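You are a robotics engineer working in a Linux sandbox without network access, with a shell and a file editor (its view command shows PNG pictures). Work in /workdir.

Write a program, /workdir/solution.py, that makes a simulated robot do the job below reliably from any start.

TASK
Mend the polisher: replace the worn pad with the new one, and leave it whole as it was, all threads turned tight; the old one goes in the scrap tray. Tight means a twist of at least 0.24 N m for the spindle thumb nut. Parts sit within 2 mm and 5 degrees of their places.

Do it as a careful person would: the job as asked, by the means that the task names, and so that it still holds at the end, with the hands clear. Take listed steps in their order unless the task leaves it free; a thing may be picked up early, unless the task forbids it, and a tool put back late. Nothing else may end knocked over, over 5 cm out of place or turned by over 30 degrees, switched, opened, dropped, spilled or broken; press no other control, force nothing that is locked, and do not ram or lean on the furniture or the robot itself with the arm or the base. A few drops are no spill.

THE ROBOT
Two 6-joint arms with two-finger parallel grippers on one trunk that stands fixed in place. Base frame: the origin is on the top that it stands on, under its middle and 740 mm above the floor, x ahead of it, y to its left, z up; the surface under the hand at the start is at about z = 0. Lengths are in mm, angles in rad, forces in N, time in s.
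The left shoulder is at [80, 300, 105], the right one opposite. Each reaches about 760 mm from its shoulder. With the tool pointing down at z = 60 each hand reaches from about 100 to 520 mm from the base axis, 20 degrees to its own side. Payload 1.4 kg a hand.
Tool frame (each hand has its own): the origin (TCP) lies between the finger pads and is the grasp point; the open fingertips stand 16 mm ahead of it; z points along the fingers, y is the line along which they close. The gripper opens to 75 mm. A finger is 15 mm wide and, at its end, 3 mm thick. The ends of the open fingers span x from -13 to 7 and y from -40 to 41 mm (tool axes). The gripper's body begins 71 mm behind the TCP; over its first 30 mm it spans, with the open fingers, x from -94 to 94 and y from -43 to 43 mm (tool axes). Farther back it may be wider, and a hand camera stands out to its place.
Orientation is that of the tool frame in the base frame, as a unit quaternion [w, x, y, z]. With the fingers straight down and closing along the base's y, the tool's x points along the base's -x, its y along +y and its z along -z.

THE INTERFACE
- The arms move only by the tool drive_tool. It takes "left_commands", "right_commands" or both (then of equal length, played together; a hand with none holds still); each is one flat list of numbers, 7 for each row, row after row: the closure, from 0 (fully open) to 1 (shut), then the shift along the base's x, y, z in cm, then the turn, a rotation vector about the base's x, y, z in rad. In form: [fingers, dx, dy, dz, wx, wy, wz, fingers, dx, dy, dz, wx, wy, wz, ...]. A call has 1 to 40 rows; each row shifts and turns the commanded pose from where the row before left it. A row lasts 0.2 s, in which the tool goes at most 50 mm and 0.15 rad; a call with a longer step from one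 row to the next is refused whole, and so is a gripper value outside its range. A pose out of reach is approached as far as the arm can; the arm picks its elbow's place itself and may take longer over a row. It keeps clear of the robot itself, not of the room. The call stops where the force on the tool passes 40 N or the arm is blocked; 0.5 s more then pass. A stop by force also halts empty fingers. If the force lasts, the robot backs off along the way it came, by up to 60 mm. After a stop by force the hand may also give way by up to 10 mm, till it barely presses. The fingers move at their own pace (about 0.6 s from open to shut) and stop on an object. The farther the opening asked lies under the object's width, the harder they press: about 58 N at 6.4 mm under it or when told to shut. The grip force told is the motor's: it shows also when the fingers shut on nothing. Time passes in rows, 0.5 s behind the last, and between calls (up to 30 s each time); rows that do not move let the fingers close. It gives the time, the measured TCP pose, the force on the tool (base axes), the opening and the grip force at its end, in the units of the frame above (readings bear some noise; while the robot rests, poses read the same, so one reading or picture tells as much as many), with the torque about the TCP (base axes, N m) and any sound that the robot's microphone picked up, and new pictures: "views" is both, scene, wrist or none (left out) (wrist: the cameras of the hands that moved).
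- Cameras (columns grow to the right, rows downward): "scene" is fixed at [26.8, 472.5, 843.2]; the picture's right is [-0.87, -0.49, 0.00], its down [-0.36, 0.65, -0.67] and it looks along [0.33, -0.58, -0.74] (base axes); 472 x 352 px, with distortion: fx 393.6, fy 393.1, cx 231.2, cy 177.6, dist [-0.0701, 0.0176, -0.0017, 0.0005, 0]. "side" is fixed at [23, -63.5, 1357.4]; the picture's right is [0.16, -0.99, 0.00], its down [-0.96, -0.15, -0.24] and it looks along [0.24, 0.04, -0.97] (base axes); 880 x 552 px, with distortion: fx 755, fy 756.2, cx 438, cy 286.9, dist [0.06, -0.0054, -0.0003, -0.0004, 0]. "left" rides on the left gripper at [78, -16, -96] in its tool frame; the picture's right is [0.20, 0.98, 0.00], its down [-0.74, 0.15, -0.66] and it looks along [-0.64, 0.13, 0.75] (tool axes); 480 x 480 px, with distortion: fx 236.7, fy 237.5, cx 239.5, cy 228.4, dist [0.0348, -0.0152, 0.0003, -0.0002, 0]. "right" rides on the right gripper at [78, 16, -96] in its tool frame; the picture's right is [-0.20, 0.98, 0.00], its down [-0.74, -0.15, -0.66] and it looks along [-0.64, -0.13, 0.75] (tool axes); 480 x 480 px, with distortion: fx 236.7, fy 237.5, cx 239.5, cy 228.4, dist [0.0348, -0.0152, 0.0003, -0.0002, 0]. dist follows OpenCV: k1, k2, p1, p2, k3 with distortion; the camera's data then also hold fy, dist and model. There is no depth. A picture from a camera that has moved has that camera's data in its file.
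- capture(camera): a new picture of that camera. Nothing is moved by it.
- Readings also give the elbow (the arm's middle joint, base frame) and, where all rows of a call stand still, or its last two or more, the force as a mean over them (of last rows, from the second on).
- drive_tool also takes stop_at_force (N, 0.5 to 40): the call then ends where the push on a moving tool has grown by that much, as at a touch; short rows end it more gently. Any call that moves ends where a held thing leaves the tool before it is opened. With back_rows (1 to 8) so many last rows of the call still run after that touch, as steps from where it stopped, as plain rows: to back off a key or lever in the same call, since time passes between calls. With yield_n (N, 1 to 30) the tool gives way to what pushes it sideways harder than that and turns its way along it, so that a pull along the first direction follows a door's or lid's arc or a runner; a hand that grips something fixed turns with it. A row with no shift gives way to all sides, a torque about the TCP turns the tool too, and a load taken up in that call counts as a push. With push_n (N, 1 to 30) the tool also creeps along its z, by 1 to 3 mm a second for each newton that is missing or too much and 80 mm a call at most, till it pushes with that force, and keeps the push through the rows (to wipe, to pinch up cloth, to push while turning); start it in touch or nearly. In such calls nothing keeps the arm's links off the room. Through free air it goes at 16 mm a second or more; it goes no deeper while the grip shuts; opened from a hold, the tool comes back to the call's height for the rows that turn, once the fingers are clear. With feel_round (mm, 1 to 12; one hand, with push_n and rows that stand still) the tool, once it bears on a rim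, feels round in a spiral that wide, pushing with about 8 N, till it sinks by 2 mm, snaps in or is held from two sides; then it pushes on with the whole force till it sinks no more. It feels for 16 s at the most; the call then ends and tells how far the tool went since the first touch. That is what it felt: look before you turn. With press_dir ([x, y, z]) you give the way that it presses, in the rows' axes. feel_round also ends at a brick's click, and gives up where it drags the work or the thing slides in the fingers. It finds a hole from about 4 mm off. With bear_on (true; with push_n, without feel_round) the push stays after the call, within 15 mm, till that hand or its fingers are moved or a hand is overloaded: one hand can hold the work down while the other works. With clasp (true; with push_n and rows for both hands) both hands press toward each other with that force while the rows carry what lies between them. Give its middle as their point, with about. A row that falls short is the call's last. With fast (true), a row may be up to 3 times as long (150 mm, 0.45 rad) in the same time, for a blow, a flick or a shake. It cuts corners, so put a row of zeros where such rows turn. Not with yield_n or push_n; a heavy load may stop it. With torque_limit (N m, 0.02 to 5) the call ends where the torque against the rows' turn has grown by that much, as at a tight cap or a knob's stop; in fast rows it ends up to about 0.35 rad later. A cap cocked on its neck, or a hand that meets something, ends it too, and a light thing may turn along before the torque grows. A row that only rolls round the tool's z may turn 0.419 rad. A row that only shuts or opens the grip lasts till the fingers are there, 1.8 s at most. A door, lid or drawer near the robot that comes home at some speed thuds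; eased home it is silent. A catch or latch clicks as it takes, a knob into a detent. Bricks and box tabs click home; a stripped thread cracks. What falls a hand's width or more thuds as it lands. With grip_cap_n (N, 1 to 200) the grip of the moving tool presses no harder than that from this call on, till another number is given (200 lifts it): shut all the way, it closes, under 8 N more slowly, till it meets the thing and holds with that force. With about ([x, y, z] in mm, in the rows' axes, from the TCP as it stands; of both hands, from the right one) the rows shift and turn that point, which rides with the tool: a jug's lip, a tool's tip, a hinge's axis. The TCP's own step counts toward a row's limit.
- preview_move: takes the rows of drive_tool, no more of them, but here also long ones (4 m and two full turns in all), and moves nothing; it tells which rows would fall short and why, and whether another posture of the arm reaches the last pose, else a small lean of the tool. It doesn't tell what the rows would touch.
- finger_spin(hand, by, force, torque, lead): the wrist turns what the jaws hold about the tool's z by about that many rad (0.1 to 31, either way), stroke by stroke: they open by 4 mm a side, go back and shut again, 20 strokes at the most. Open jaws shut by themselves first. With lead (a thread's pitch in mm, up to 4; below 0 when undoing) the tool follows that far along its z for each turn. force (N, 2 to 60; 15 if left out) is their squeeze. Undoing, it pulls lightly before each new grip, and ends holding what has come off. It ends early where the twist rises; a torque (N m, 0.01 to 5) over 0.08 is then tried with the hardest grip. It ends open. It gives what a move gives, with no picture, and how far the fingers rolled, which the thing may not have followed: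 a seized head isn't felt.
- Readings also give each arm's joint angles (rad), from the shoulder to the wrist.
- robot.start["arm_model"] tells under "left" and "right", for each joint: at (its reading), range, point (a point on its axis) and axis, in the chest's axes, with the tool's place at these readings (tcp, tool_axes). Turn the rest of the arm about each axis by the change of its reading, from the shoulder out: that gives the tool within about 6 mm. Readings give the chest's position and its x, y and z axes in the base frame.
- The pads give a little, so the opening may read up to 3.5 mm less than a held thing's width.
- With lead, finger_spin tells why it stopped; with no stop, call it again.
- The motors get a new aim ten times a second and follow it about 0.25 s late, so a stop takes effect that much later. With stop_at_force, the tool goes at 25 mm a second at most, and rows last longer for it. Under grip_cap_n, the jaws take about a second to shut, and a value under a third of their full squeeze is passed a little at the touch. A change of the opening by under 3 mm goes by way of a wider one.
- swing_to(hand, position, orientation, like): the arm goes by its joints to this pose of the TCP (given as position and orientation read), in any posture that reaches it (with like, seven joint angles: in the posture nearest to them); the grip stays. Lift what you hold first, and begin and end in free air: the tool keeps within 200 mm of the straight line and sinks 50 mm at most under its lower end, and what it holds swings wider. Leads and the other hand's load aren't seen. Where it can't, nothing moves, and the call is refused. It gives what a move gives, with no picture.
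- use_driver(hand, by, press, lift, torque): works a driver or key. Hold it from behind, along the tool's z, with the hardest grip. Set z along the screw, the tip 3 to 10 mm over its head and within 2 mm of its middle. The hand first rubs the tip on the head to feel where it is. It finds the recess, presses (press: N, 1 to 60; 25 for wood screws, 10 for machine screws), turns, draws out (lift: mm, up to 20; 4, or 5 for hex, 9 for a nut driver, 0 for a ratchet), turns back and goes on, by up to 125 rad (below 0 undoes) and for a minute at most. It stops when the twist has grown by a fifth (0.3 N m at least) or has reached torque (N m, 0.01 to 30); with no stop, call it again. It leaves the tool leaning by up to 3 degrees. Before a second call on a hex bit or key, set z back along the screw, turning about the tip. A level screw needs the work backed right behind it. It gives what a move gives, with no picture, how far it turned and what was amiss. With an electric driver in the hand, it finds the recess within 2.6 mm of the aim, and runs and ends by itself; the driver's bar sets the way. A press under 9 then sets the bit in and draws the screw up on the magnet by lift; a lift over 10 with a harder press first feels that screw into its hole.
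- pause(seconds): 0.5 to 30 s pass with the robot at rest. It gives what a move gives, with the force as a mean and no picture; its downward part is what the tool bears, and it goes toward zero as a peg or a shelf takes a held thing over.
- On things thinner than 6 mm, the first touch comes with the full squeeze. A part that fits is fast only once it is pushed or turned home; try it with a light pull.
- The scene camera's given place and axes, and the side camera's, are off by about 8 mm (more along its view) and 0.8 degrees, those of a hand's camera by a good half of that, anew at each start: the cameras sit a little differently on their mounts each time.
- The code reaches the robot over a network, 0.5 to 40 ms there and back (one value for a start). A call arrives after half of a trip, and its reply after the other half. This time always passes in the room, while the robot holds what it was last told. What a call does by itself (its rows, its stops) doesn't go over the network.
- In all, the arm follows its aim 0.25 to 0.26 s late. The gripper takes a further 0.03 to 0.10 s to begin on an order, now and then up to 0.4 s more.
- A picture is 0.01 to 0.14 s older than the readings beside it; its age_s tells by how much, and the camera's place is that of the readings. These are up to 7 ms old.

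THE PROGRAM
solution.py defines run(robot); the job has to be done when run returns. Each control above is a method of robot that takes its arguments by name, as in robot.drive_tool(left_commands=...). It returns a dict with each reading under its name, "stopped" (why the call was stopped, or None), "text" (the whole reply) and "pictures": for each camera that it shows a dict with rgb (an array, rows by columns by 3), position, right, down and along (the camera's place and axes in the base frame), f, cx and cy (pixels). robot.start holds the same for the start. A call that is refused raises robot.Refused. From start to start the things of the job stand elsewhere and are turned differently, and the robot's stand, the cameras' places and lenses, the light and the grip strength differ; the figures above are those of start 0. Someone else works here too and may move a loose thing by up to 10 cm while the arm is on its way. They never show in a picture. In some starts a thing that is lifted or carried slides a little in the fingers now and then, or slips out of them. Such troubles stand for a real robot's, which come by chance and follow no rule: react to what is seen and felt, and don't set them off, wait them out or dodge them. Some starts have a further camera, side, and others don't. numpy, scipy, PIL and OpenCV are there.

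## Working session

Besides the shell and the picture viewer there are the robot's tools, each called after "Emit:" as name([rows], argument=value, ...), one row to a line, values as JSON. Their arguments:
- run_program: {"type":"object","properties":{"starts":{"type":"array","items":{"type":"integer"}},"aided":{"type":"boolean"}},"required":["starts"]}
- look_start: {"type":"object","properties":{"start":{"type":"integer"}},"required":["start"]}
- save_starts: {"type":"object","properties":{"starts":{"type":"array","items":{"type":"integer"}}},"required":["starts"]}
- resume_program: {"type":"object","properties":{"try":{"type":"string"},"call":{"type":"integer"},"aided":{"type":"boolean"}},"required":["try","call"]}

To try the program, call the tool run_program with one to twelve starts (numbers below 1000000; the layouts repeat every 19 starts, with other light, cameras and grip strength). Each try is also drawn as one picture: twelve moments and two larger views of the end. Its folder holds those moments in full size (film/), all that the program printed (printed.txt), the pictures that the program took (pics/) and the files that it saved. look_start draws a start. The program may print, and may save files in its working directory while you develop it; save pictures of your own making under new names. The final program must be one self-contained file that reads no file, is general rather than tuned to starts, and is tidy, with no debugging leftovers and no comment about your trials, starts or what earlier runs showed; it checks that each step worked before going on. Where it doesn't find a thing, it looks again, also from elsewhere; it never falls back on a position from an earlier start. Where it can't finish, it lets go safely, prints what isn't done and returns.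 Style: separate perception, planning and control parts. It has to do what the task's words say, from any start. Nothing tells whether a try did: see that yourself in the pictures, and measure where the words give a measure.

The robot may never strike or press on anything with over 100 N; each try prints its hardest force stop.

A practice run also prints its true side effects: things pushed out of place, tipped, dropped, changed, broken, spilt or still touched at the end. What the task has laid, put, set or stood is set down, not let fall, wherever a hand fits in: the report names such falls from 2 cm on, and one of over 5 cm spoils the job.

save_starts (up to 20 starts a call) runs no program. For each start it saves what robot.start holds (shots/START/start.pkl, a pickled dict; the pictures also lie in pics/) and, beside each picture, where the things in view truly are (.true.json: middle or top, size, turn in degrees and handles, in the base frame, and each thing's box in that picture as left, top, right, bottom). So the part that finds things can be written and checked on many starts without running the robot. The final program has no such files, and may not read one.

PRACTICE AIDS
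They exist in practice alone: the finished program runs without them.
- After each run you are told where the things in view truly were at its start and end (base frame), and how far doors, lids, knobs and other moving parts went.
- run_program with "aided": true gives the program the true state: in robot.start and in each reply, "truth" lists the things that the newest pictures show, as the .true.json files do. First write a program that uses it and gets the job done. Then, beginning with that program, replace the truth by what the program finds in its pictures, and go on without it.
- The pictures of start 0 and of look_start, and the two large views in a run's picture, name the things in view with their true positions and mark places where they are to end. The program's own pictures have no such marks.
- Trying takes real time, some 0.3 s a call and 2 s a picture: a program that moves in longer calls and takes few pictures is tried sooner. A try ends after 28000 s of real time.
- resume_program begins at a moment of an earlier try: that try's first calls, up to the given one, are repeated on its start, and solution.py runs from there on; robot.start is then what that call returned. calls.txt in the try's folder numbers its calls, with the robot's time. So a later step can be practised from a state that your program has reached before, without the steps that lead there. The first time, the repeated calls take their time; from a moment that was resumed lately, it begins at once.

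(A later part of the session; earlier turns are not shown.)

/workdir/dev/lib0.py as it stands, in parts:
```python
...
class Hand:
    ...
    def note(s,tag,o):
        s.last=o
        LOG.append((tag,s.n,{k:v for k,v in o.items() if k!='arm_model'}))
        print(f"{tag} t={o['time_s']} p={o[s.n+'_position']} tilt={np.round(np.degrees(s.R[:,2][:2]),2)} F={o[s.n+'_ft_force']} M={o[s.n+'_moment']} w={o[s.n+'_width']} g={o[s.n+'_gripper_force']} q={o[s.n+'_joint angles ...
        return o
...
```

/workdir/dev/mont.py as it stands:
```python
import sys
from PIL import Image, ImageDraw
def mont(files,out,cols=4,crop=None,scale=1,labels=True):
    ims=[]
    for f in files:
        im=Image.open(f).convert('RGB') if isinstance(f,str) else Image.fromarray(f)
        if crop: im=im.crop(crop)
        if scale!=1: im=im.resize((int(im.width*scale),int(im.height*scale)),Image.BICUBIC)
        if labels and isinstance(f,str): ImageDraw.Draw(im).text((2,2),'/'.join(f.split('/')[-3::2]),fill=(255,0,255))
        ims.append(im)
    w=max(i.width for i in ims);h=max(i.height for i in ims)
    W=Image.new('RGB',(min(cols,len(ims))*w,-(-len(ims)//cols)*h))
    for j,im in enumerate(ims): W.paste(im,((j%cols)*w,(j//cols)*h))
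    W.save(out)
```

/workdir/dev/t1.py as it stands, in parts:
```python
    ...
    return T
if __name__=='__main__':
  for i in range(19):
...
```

View /workdir/pics/m.png

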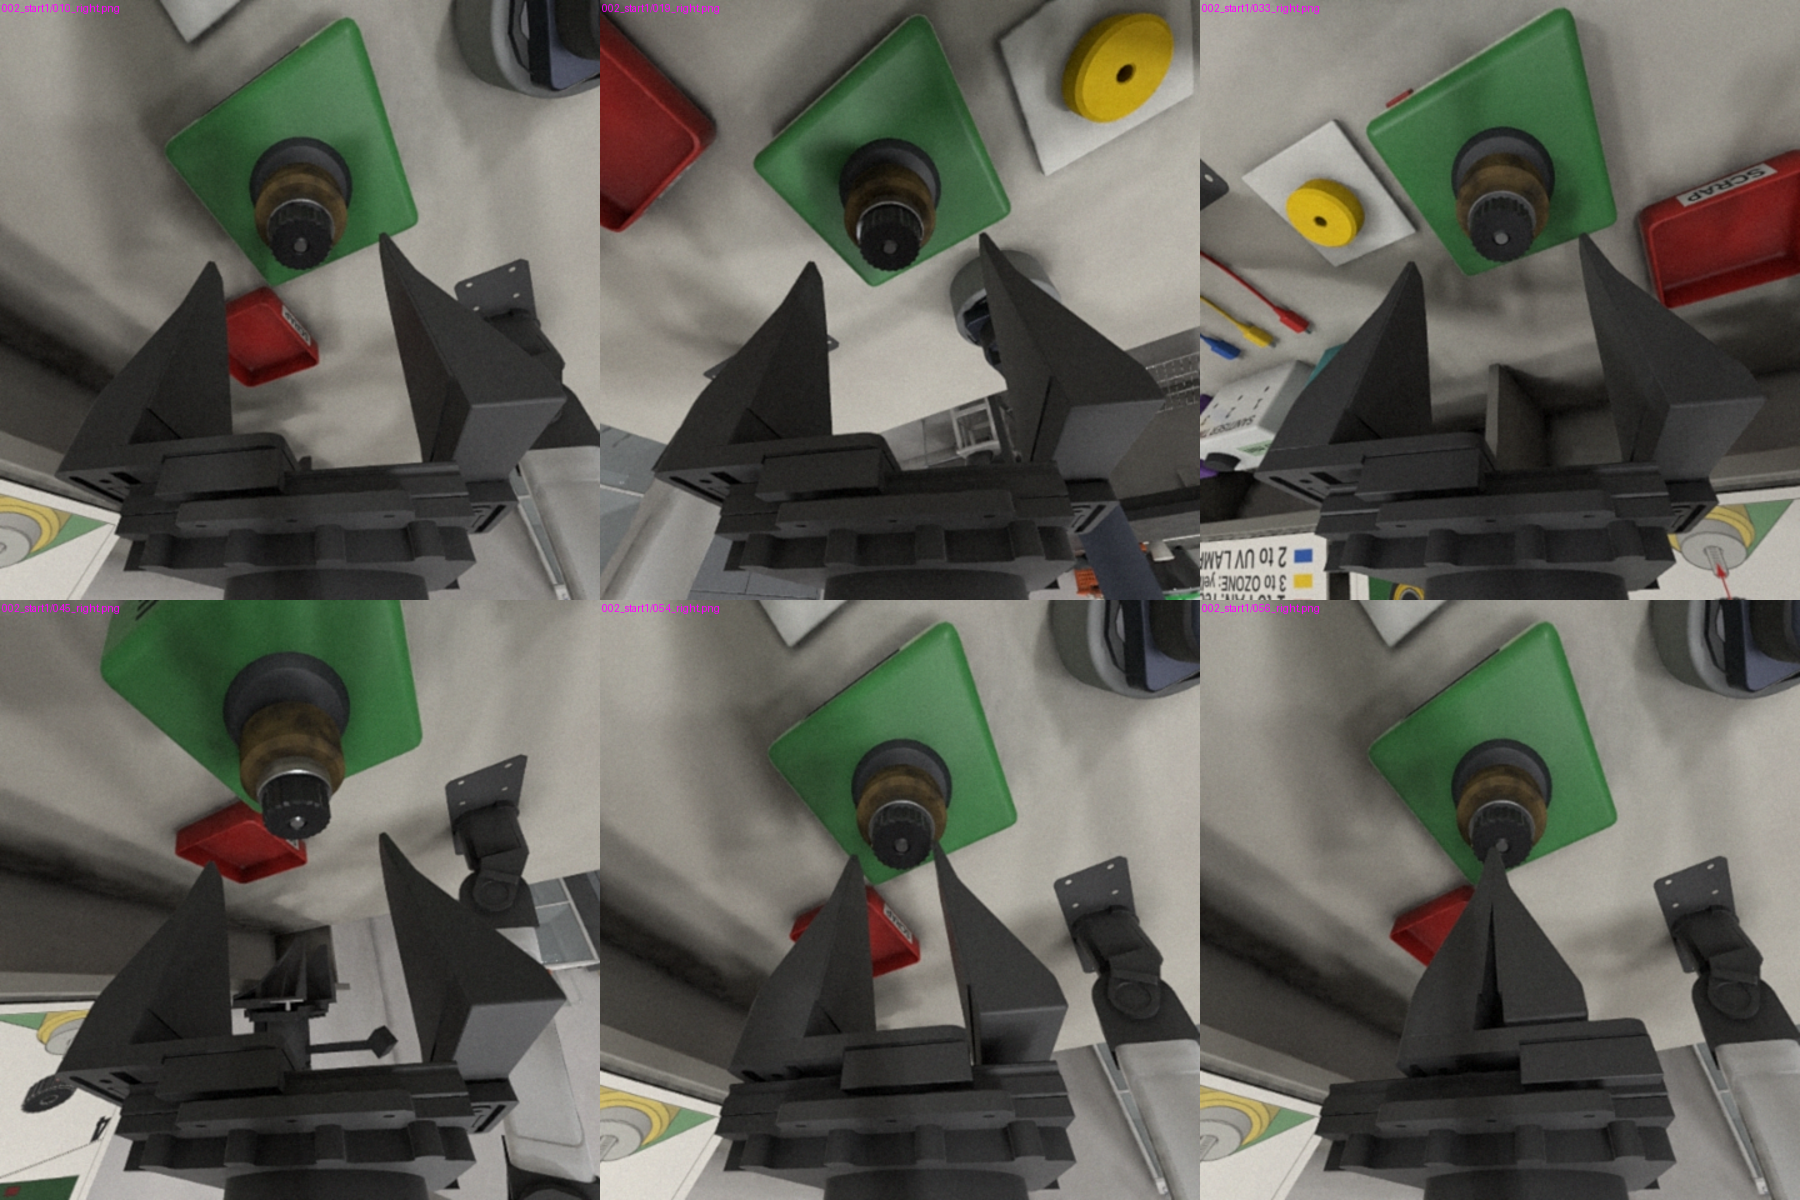

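View /workdir/pics/m2.png

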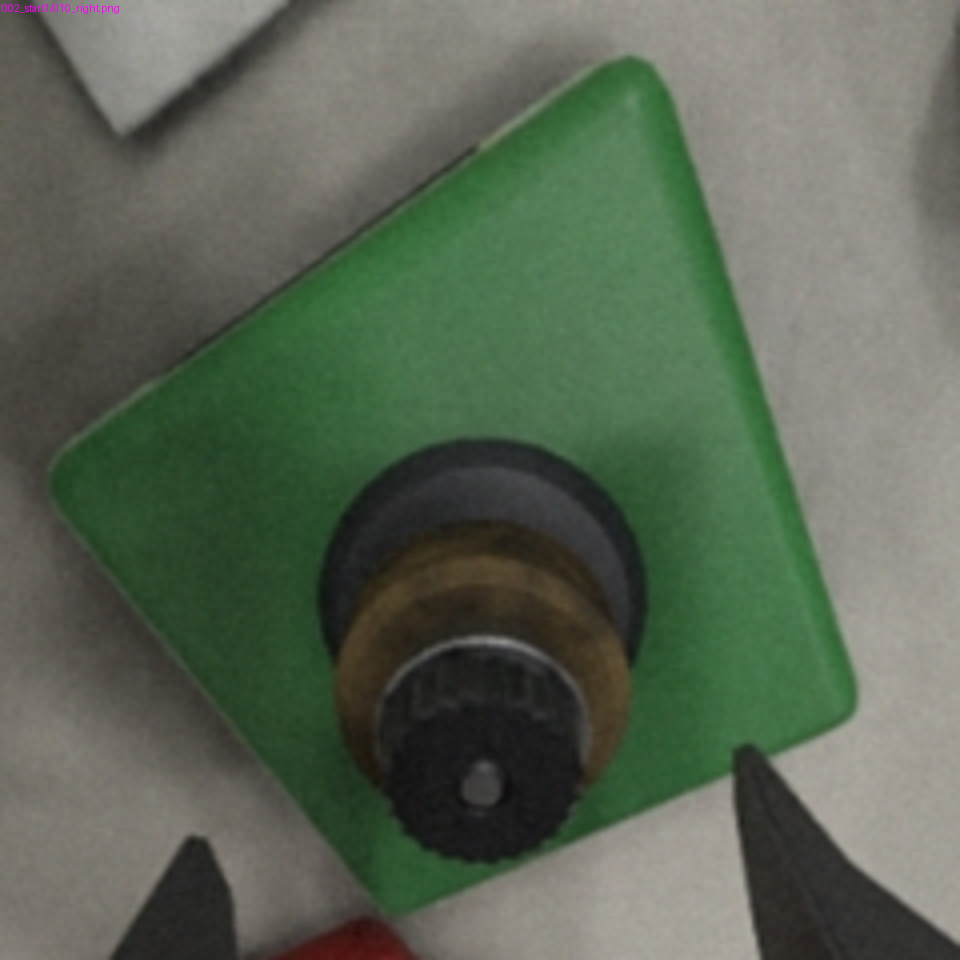

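```bash
cd /workdir
cat > dev/vis0.py <<'EOF'
import numpy as np, cv2, pickle
from scipy.spatial.transform import Rotation as Rot
from scipy.ndimage import map_coordinates, gaussian_filter1d
from scipy.optimize import least_squares
def rv(v): return Rot.from_rotvec(v).as_matrix()
def quat(q): return Rot.from_quat([q[1],q[2],q[3],q[0]]).as_matrix()
class View:
    def __init__(s,pic):
        s.rgb=pic['rgb'].astype(np.float32); s.f=np.array([pic['f'],pic.get('fy',pic['f'])]); s.c=np.array([pic['cx'],pic['cy']]); s.d=np.array(pic['dist'],float)
        s.R=Rot.from_matrix(np.array([pic['right'],pic['down'],pic['along']]).T).as_matrix(); s.C=np.array(pic['position'],float)
    def pix(s,Q):
        x=Q[...,0]/Q[...,2];y=Q[...,1]/Q[...,2];r2=x*x+y*y;k1,k2,p1,p2,k3=s.d
        g=1+r2*(k1+r2*(k2+r2*k3))
        return np.stack([x*g+2*p1*x*y+p2*(r2+2*x*x),y*g+p1*(r2+2*y*y)+2*p2*x*y],-1)*s.f+s.c
    def rays(s,uv):
        K=np.array([[s.f[0],0,s.c[0]],[0,s.f[1],s.c[1]],[0,0,1]])
        n=cv2.undistortPoints(np.asarray(uv,float).reshape(-1,1,2),K,s.d).reshape(-1,2)
        return np.c_[n,np.ones(len(n))]
def box_outline(C,half,H,r,n=24):
    """silhouette points + outward normals of rounded box seen from C (box frame)"""
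    a=half-r; P=[];N=[];G=[]
    V=np.array([[x,y,z] for x in(-a,a) for y in(-a,a) for z in (r,H-r)])
    for i in range(8):
        for j in range(i+1,8):
            d=V[j]-V[i]
            if np.count_nonzero(d)!=1: continue
            L=np.linalg.norm(d);u=d/L
            w=C-V[i];w=w-u*(w@u);D=np.linalg.norm(w);w/=D;v=np.cross(u,w)
            for sg in(1,-1):
                nn=w*r/D+sg*v*np.sqrt(1-(r/D)**2)
                if (V@nn).max()<=V[i]@nn+1e-6:
                    m=max(3,int(n*L/120)); t=(np.arange(m)+.5)/m
                    P.append(V[i]+np.outer(t,d)+r*nn);N.append(np.tile(nn,(m,1)));G+= [i*8+j]*m
    return np.vstack(P),np.vstack(N),np.array(G)
def ring(r,z,n=48):
    t=np.arange(n)*2*np.pi/n;N=np.c_[np.cos(t),np.sin(t),0*t]
    return N*r+[0,0,z],N,np.c_[-np.sin(t),np.cos(t),0*t]
def edge(ch,uv,n,reach,sign=-1):
    s=np.arange(-reach-2,reach+2.01,.5); t=np.c_[-n[:,1],n[:,0]]
    pr=0
    for o in(-1.5,0,1.5):
        q=uv[:,None]+s[None,:,None]*n[:,None]+o*t[:,None]
        pr=pr+map_coordinates(ch,[q[...,1],q[...,0]],order=1,mode='nearest')/3
    g=sign*gaussian_filter1d(pr,1.5,axis=1,order=1)*2
    k=g[:,4:-4].argmax(1)+4;i=np.arange(len(k));a,b,c=g[i,k-1],g[i,k],g[i,k+1]
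    off=s[k]+.5*np.clip(.5*(a-c)/np.minimum(a-2*b+c,-1e-6),-1,1)
    ok=(k>4)&(k<len(s)-5)&(uv>3).all(1)&(uv[:,0]<ch.shape[1]-4)&(uv[:,1]<ch.shape[0]-4)
    return off,b*ok
def green(v): return v.rgb[...,1]-.5*(v.rgb[...,0]+v.rgb[...,2])
EOF
cat > dev/t2.py <<'EOF'
import sys; sys.path.insert(0,'dev')
from vis0 import *
from mont import mont
L=pickle.load(open('runs/002_start1/log.pkl','rb'))
S=[o for t,h,o in L if t=='snap' and 'right' in o['pictures']]
Rb=rv([0,0,np.radians(-91)]);pb=np.array([171,17,0.])
def fit(v,H,r,rc,R,C,reaches=(14,8,4,3,2,2)):
    ch=green(v)
    for reach in reaches:
        P,N,G=box_outline(C,65,H,r)
        uv=v.pix((P-C)@R);n=v.pix((P+.1*N-C)@R)-uv
        # image normal of the tangent plane
        Nc=N@R; n=Nc[:,:2]/np.linalg.norm(Nc[:,:2],axis=1)[:,None]
        off,w=edge(ch,uv,n,reach)
        P2,N2,T2=ring(rc,H); uv2=v.pix((P2-C)@R);t=v.pix((P2+.1*T2-C)@R)-uv2;t/=np.linalg.norm(t,axis=1)[:,None];n2=np.c_[-t[:,1],t[:,0]]
        n2*=np.sign(((uv2-uv2.mean(0))*n2).sum(1))[:,None]
        off2,w2=edge(ch,uv2,n2,reach,1); w2*=(N2@(C/np.linalg.norm(C[:2]))>-0.1)
        PP=np.r_[P,P2];U=np.r_[uv+n*off[:,None],uv2+n2*off2[:,None]];nn=np.r_[n,n2];W=np.r_[w,w2]>3
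        f=lambda x:((v.pix((PP-C-x[:3])@(rv(x[3:]/200)@R))-U)*nn).sum(1)[W]
        o=least_squares(f,np.zeros(6),loss='cauchy',f_scale=max(.3,reach/8))
        C=C+o.x[:3];R=rv(o.x[3:]/200)@R
    return R,C,f(o.x),U[W],W,np.r_[G,[99]*len(P2)][W]
def draw(v,R,C,H,r,rc,k=3):
    im=cv2.resize(v.rgb.astype(np.uint8),None,fx=k,fy=k,interpolation=cv2.INTER_CUBIC)
    for P,col in [(box_outline(C,65,H,r)[0],(255,0,255)),(ring(rc,H)[0],(255,0,255)),(ring(16,116)[0],(0,255,255)),(ring(4,116,12)[0],(0,255,255)),(ring(26,93)[0],(255,255,0)),(ring(18,102)[0],(255,0,0)),(ring(26,68)[0],(0,0,255))]:
        for u in v.pix((P-C)@R): cv2.circle(im,tuple(np.round((u+.5)*k-.5).astype(int)),1,col,-1)
    return im
if __name__=='__main__':
  for H,r,rc in [(50,6,34),(50,6,35),(50,6,36),(55,6,35),(45,6,35),(50,4,35),(50,8,35)]:
    e=[];ims=[]
    for o in S[1:17]:
        v=View(o['pictures']['right']);R0=Rb.T@v.R;C0=Rb.T@(v.C-pb)
        R,C,res,U,W,G=fit(v,H,r,rc,R0,C0)
        e.append((np.median(abs(res)),np.median(res[G==99])))
        if (H,r,rc)==(50,6,35):
            ims.append(draw(v,R,C,H,r,rc)[:750,300:1100]); print(np.round(Rb@(C-C0),1),np.round(np.degrees(Rb@Rot.from_matrix(R@R0.T).as_rotvec()),2),e[-1])
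    print(H,r,rc,np.mean(e,0))
    if ims: mont([ims[i] for i in(0,3,9,14)],'pics/m.png',2)
EOF
python3 dev/t2.py
```

```text
50 6 34 [ 0.20798004 -0.08277245]
[ 0.2 -6.3 -1.2] [0.02 0.55 0.63] (np.float64(0.2111337330552083), np.float64(0.4467266520277565))
[ 0.8 -9.1 -3.2] [0.56 0.33 0.34] (np.float64(0.19161106043519074), np.float64(0.35838292065914834))
[-2.4 -6.5 -0.6] [-0.64 -0.51  0.12] (np.float64(0.2509373221562372), np.float64(0.49724844877008995))
[ 3.2 -1.5 -0.9] [-2.01  0.53  0.32] (np.float64(0.2257611548106216), np.float64(0.6842688328730173))
[-2.3 -6.3 -1. ] [-0.53 -0.17  0.54] (np.float64(0.17528916214387757), np.float64(0.39222997388724223))
[-4.7 -0.4  2.6] [-2.2  -1.07  1.18] (np.float64(0.1997319870567928), np.float64(0.09071395041714417))
[-1.  -5.8 -1.6] [0.11 0.24 0.56] (np.float64(0.19601934719759054), np.float64(0.6802136149757028))
[-5.8 -3.1 -2.7] [-0.34 -1.04  0.61] (np.float64(0.21720409478632413), np.float64(0.5682268747274379))
[ 2.6 -2.3  0.3] [-0.58  1.46  0.81] (np.float64(0.25504134797656386), np.float64(0.09429739368579665))
[-2.   1.1 -3.3] [-1.5  -0.12  0.64] (np.float64(0.22875502171288892), np.float64(0.19839399704192762))
[ 1.1 -1.2 -0.8] [-0.86  0.52  0.42] (np.float64(0.2574224476650969), np.float64(0.07096686580499412))
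[-4.5 -2.7 -2.6] [-0.47 -1.01  0.32] (np.float64(0.2029131892685692), np.float64(0.25868244178379407))
[ 1.5 -6.4 -1.3] [0.05 0.54 0.38] (np.float64(0.21661182359200543), np.float64(0.5770054699979352))
[-2.  -9.2 -4. ] [ 0.46 -0.32  0.71] (np.float64(0.20365446458796935), np.float64(0.47184622346049265))
[-0.7 -9.6 -5.2] [ 0.27 -0.47  1.17] (np.float64(0.25701512463130166), np.float64(0.3674922098109194))
[-3.4 -4.5 -2. ] [-0.49 -0.56  0.58] (np.float64(0.23351255984172958), np.float64(0.04080618982904229))
50 6 35 [0.22016337 0.36234388]
50 6 36 [0.23323371 0.35432018]
55 6 35 [0.22795877 0.38996319]
45 6 35 [0.21591716 0.39308727]
50 4 35 [0.21352747 0.34886862]
50 8 35 [0.22964499 0.36764547]
```

View /workdir/pics/m.png

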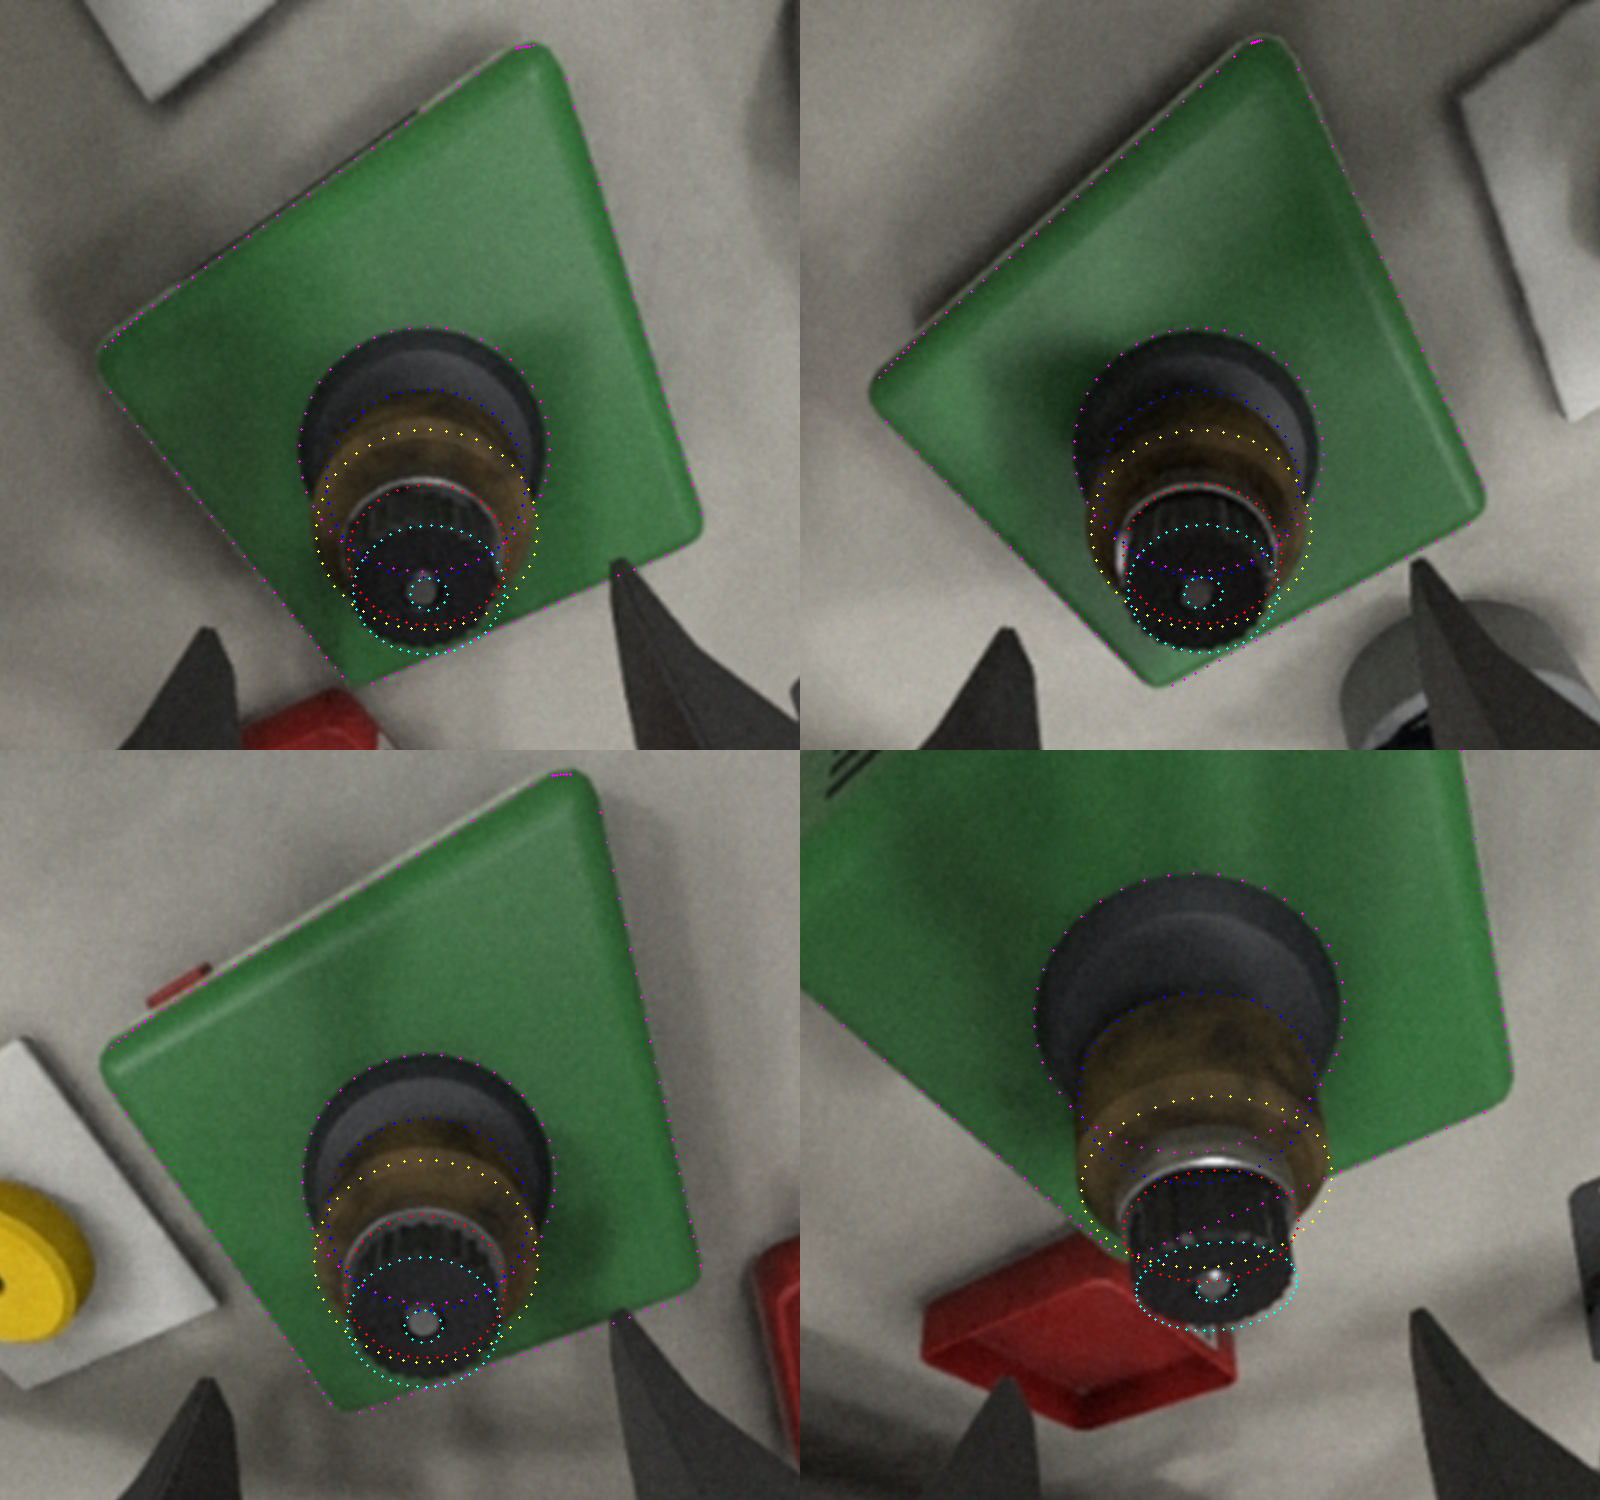

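```bash
cd /workdir; cat > dev/t3.py <<'EOF'
import sys; sys.path.insert(0,'dev')
from vis0 import *
from mont import mont
ims=[]
for i,h in ((0,'left'),(5,'left'),(9,'left'),(12,'right')):
    s=pickle.load(open(f'shots/{i}/start.pkl','rb'))
    v=View(s['pictures'][h]);Rt=quat(s[h+'_orientation']);pt=np.array(s[h+'_position'])
    R=Rt.T@v.R;C=Rt.T@(v.C-pt);print(np.round(R.T,3),C)
    g=(255*(v.rgb/255)**.5).astype(np.uint8)
    k=4;im=cv2.resize(g,None,fx=k,fy=k,interpolation=cv2.INTER_CUBIC)
    for y in(-37.5,37.5):
      for P,col in((np.array([[x,y,16] for x in(-5,0,5)]),(255,0,0)),(np.array([[0,y,z] for z in(0,-10,-20,-30)]),(0,255,0))):
        for u in v.pix((P-C)@R): cv2.circle(im,tuple(np.round((u+.5)*k-.5).astype(int)),2,col,-1)
    ims.append(im[160*k:330*k,120*k:360*k])
mont(ims,'pics/m.png',2)
EOF
python3 dev/t3.py
```

```text
[[ 0.204  0.979 -0.001]
 [-0.738  0.153 -0.657]
 [-0.643  0.135  0.754]] [ 78.15240661 -15.59567333 -96.97332785]
[[ 0.204  0.979  0.001]
 [-0.738  0.154 -0.657]
 [-0.644  0.134  0.754]] [ 79.24743675 -15.46314746 -96.9999734 ]
[[ 0.204  0.979 -0.   ]
 [-0.737  0.154 -0.658]
 [-0.644  0.134  0.753]] [ 76.98753145 -16.2750629  -96.66572469]
[[-0.202  0.979  0.001]
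 [-0.738 -0.152 -0.658]
 [-0.644 -0.133  0.753]] [ 79.32800749  16.090401   -96.40049909]
```

View /workdir/pics/m.png

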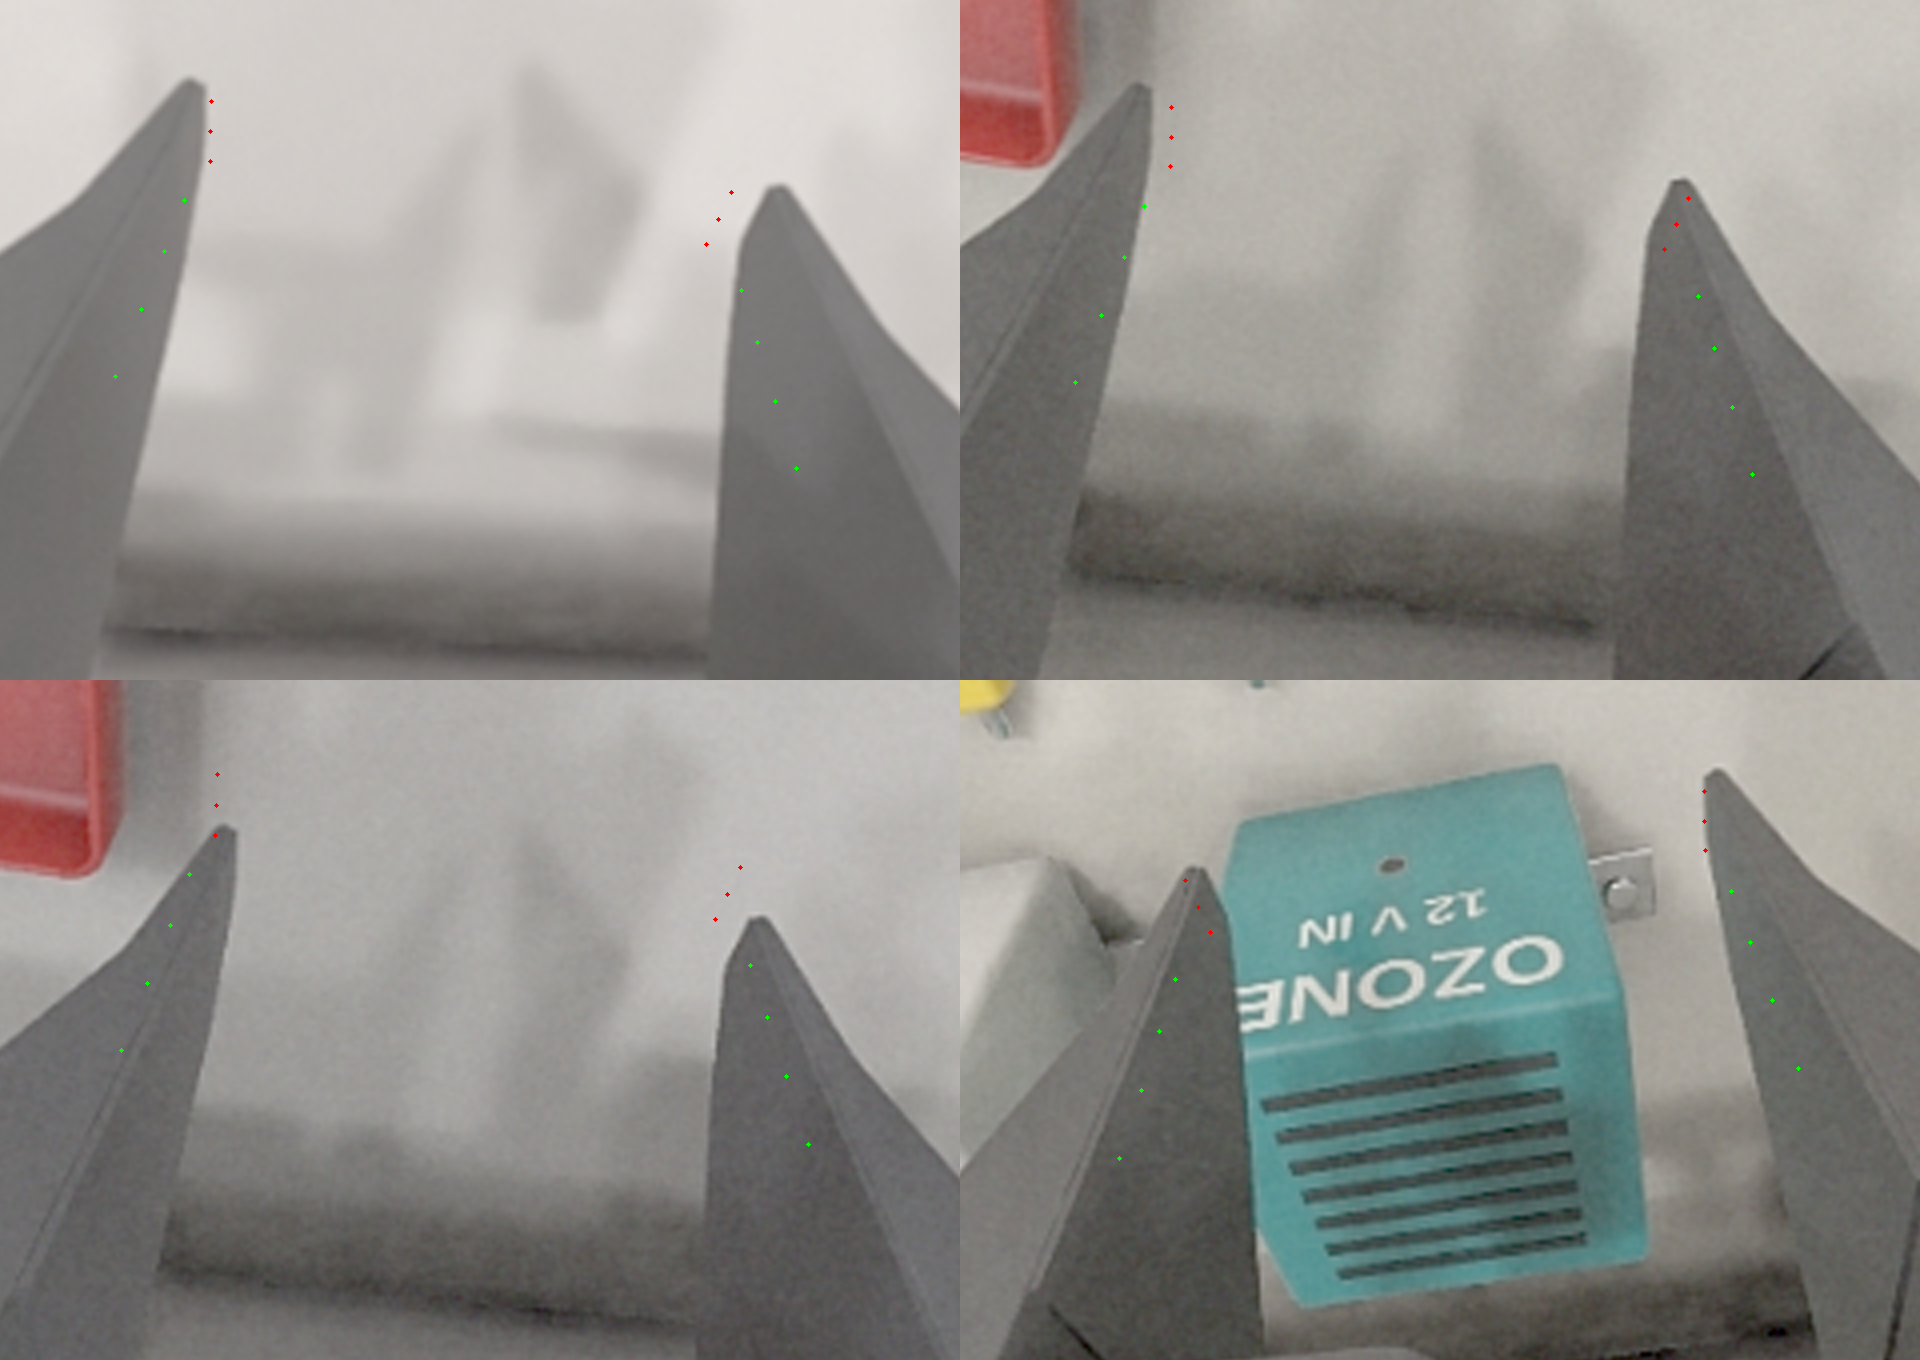

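```bash
cd /workdir; cat > dev/t4.py <<'EOF'
import sys; sys.path.insert(0,'dev')
from vis0 import *
from mont import mont
from scipy.sparse import lil_matrix
D=[]
for i in range(19):
    s=pickle.load(open(f'shots/{i}/start.pkl','rb'))
    for h in('left','right'):
        v=View(s['pictures'][h]);Rt=quat(s[h+'_orientation']);pt=np.array(s[h+'_position'])
        D.append(dict(v=v,R=Rt.T@v.R,C=Rt.T@(v.C-pt),w=s[h+'_width'],g=len(D),h=h))
L=pickle.load(open('runs/002_start1/log.pkl','rb'))
S=[o for t,h,o in L if t=='snap' and 'right' in o['pictures']]
for o in (S[4],S[10],S[17],S[18]):
    D.append(dict(D[3],v=View(o['pictures']['right']),w=o['right_width']))
def verts(m): return np.array([[m[0],m[10],-25],[m[1],0,16],[m[2],0,16],[m[2],m[3],16],[m[4],m[5],m[6]],[m[7],m[8],m[9]]])
CNT=[14,5,2,12,8]
def pts(m,w):
    V=verts(m);P=[];T=[];sg=[]
    for s in(-1,1):
        U=V*[1,s,1]+[0,s*w/2,0]
        for k,n in enumerate(CNT):
            t=np.linspace(.15,.85,n) if n>2 else np.array([.4,.6])
            P.append(U[k]+np.outer(t,U[k+1]-U[k]));T.append(np.tile((U[k+1]-U[k])/np.linalg.norm(U[k+1]-U[k]),(n,1)));sg+=[s]*n
    return np.vstack(P),np.vstack(T),np.array(sg)
def proj(d,m,x):
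    P,T,sg=pts(m,d['w']);R=rv(x[3:]/100)@d['R'];C=d['C']+x[:3]
    uv=d['v'].pix((P-C)@R);t=d['v'].pix((P+.1*T-C)@R)-uv;t/=np.linalg.norm(t,axis=1)[:,None]
    return uv,np.c_[t[:,1],-t[:,0]]*sg[:,None]
m=np.array([-22,-6,6,2.5,0,11,-14,-6,30,-42,0.])
X=np.zeros((38,6))
for d in D:
    d['ch']=d['v'].rgb.max(2)
for d in D[:38]:
    g=cv2.GaussianBlur(np.log(d['ch']+10),(0,0),1.5);best=-1e9
    for dz in np.arange(-15,16,3):
        x=np.r_[d['R'][:,2]*dz,0,0,0];uv,n=proj(d,m,x)
        sh=np.stack(np.meshgrid(np.arange(-26,27,1.5),np.arange(-26,27,1.5)),-1).reshape(-1,1,2)
        a=uv+sh+3*n;b=uv+sh-3*n
        wt=np.tile(np.repeat([1,2,4,1,0],CNT),2)
        sc=(np.clip(map_coordinates(g,[a[...,1],a[...,0]],order=1)-map_coordinates(g,[b[...,1],b[...,0]],order=1),-.5,.5)*wt).sum(1)
        if sc.max()>best:
            best=sc.max();s_=sh[sc.argmax(),0];X[d['g'],:3]=x[:3]-d['R'][:,:2]@s_*130/d['v'].f[0]
for reach in(8,6,4,3,2):
    obs=[]
    for d in D:
        uv,n=proj(d,m,X[d['g']]);off,w=edge(d['ch'],uv,n,reach,1);obs.append((uv+n*off[:,None],n,w>5))
    def f(z):
        mm=z[:11];XX=z[11:].reshape(-1,6)
        r=[((proj(d,mm,XX[d['g']])[0]-U)*n).sum(1)*W/.3 for d,(U,n,W) in zip(D,obs)]
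        r=np.concatenate(r);r=np.sign(r)*np.sqrt(np.log1p((r/(reach/2))**2))*reach/2
        return np.r_[r,(XX/[3,3,3,.5,.5,.5]).ravel(),(mm[6]+14)/3,(mm[9]+42)/3,mm[10]/.2]
    z=np.r_[m,X.ravel()];N=len(f(z));sp=lil_matrix((N,len(z)));sp[:,:11]=1;k=len(obs[0][0])
    for j,d in enumerate(D): sp[j*k:j*k+k,11+6*d['g']:17+6*d['g']]=1
    for j in range(228): sp[len(D)*k+j,11+j]=1
    o=least_squares(f,z,jac_sparsity=sp,max_nfev=25);m=o.x[:11];X=o.x[11:].reshape(-1,6)
    print(np.round(m,2),np.median(abs(o.fun[:len(D)*k][o.fun[:len(D)*k]!=0]))*.3)
print(np.round(X.mean(0),2),np.round(X.std(0),2)); print(np.round(X[3],2))
r=o.fun[:len(D)*k].reshape(len(D),k)*.3
for h in('left','right'): print(np.round(np.median(r[[d['h']==h for d in D]],0),1))
ims=[]
for j in(0,10,25,41):
    d=D[j];g=(255*(d['v'].rgb/255)**.5).astype(np.uint8);k=3;im=cv2.resize(g,None,fx=k,fy=k,interpolation=cv2.INTER_CUBIC)
    for u in proj(d,m,X[d['g']])[0]: cv2.circle(im,tuple(np.round((u+.5)*k-.5).astype(int)),1,(255,0,0),-1)
    ims.append(im[160*k:330*k,80*k:400*k])
mont(ims,'pics/m.png',2)
EOF
time python3 dev/t4.py
```

```text
[-36.69  -6.4    5.23   2.66   5.89   8.17 -13.93   6.5   21.15 -46.23
   0.65] 0.13411115219130612
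[-41.62  -7.28   5.34   2.76   5.41   7.46 -10.74   5.57  21.84 -45.42
   1.18] 0.0847493654051063
[-41.7   -7.59   5.35   2.75   5.49   7.5  -11.02   5.6   20.32 -41.86
   1.23] 0.07879308589602649
[-41.59  -7.65   5.36   2.75   5.52   7.49 -11.04   5.64  20.42 -42.17
   1.21] 0.07547979224665202
[-41.4   -7.7    5.34   2.77   5.54   7.48 -11.06   5.61  20.34 -41.93
   1.17] 0.07112150940298
[-0.   -0.75  0.61 -0.2   0.03 -0.1 ] [4.17 3.28 4.43 0.39 0.45 0.4 ]
[-0.05 -0.82  2.01 -0.37 -0.52 -1.21]
[ 0.   0.2  0.2  0.2  0.1  0.   0.  -0.1 -0.1 -0.2 -0.2 -0.1  0.   0.1
  0.2  0.1  0.   0.   0.1 -0.  -0.1  0.   0.   0.   0.   0.   0.   0.
  0.   0.   0.  -0.  -0.   0.   0.   0.  -0.   0.  -0.  -0.   0.   0.
  0.   0.  -0.  -0.  -0.1 -0.1 -0.1 -0.1 -0.2 -0.1  0.1  0.2  0.3  0.3
 -0.  -0.1 -0.  -0.   0.1  0.  -0.  -0.  -0.1 -0.1 -0.  -0.  -0.  -0.
 -0.   0.   0.   0.  -0.  -0.  -0.  -0.  -0.  -0.   0.   0. ]
[ 0.   0.1  0.   0.   0.   0.1 -0.  -0.  -0.  -0.1 -0.   0.1  0.3  0.3
  0.3 -0.1 -0.1 -0.1 -0.1  0.  -0.  -0.  -0.  -0.  -0.   0.   0.   0.
  0.   0.   0.   0.   0.   0.   0.   0.   0.   0.   0.   0.   0.   0.
  0.   0.   0.   0.   0.  -0.1 -0.1 -0.1 -0.2 -0.2 -0.2 -0.   0.1  0.1
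  0.   0.   0.   0.   0.   0.  -0.   0.   0.   0.   0.   0.   0.  -0.
 -0.  -0.  -0.  -0.   0.   0.   0.   0.   0.   0.   0.   0. ]
real	0m54.800s
user	0m53.510s
sys	0m1.517s
```

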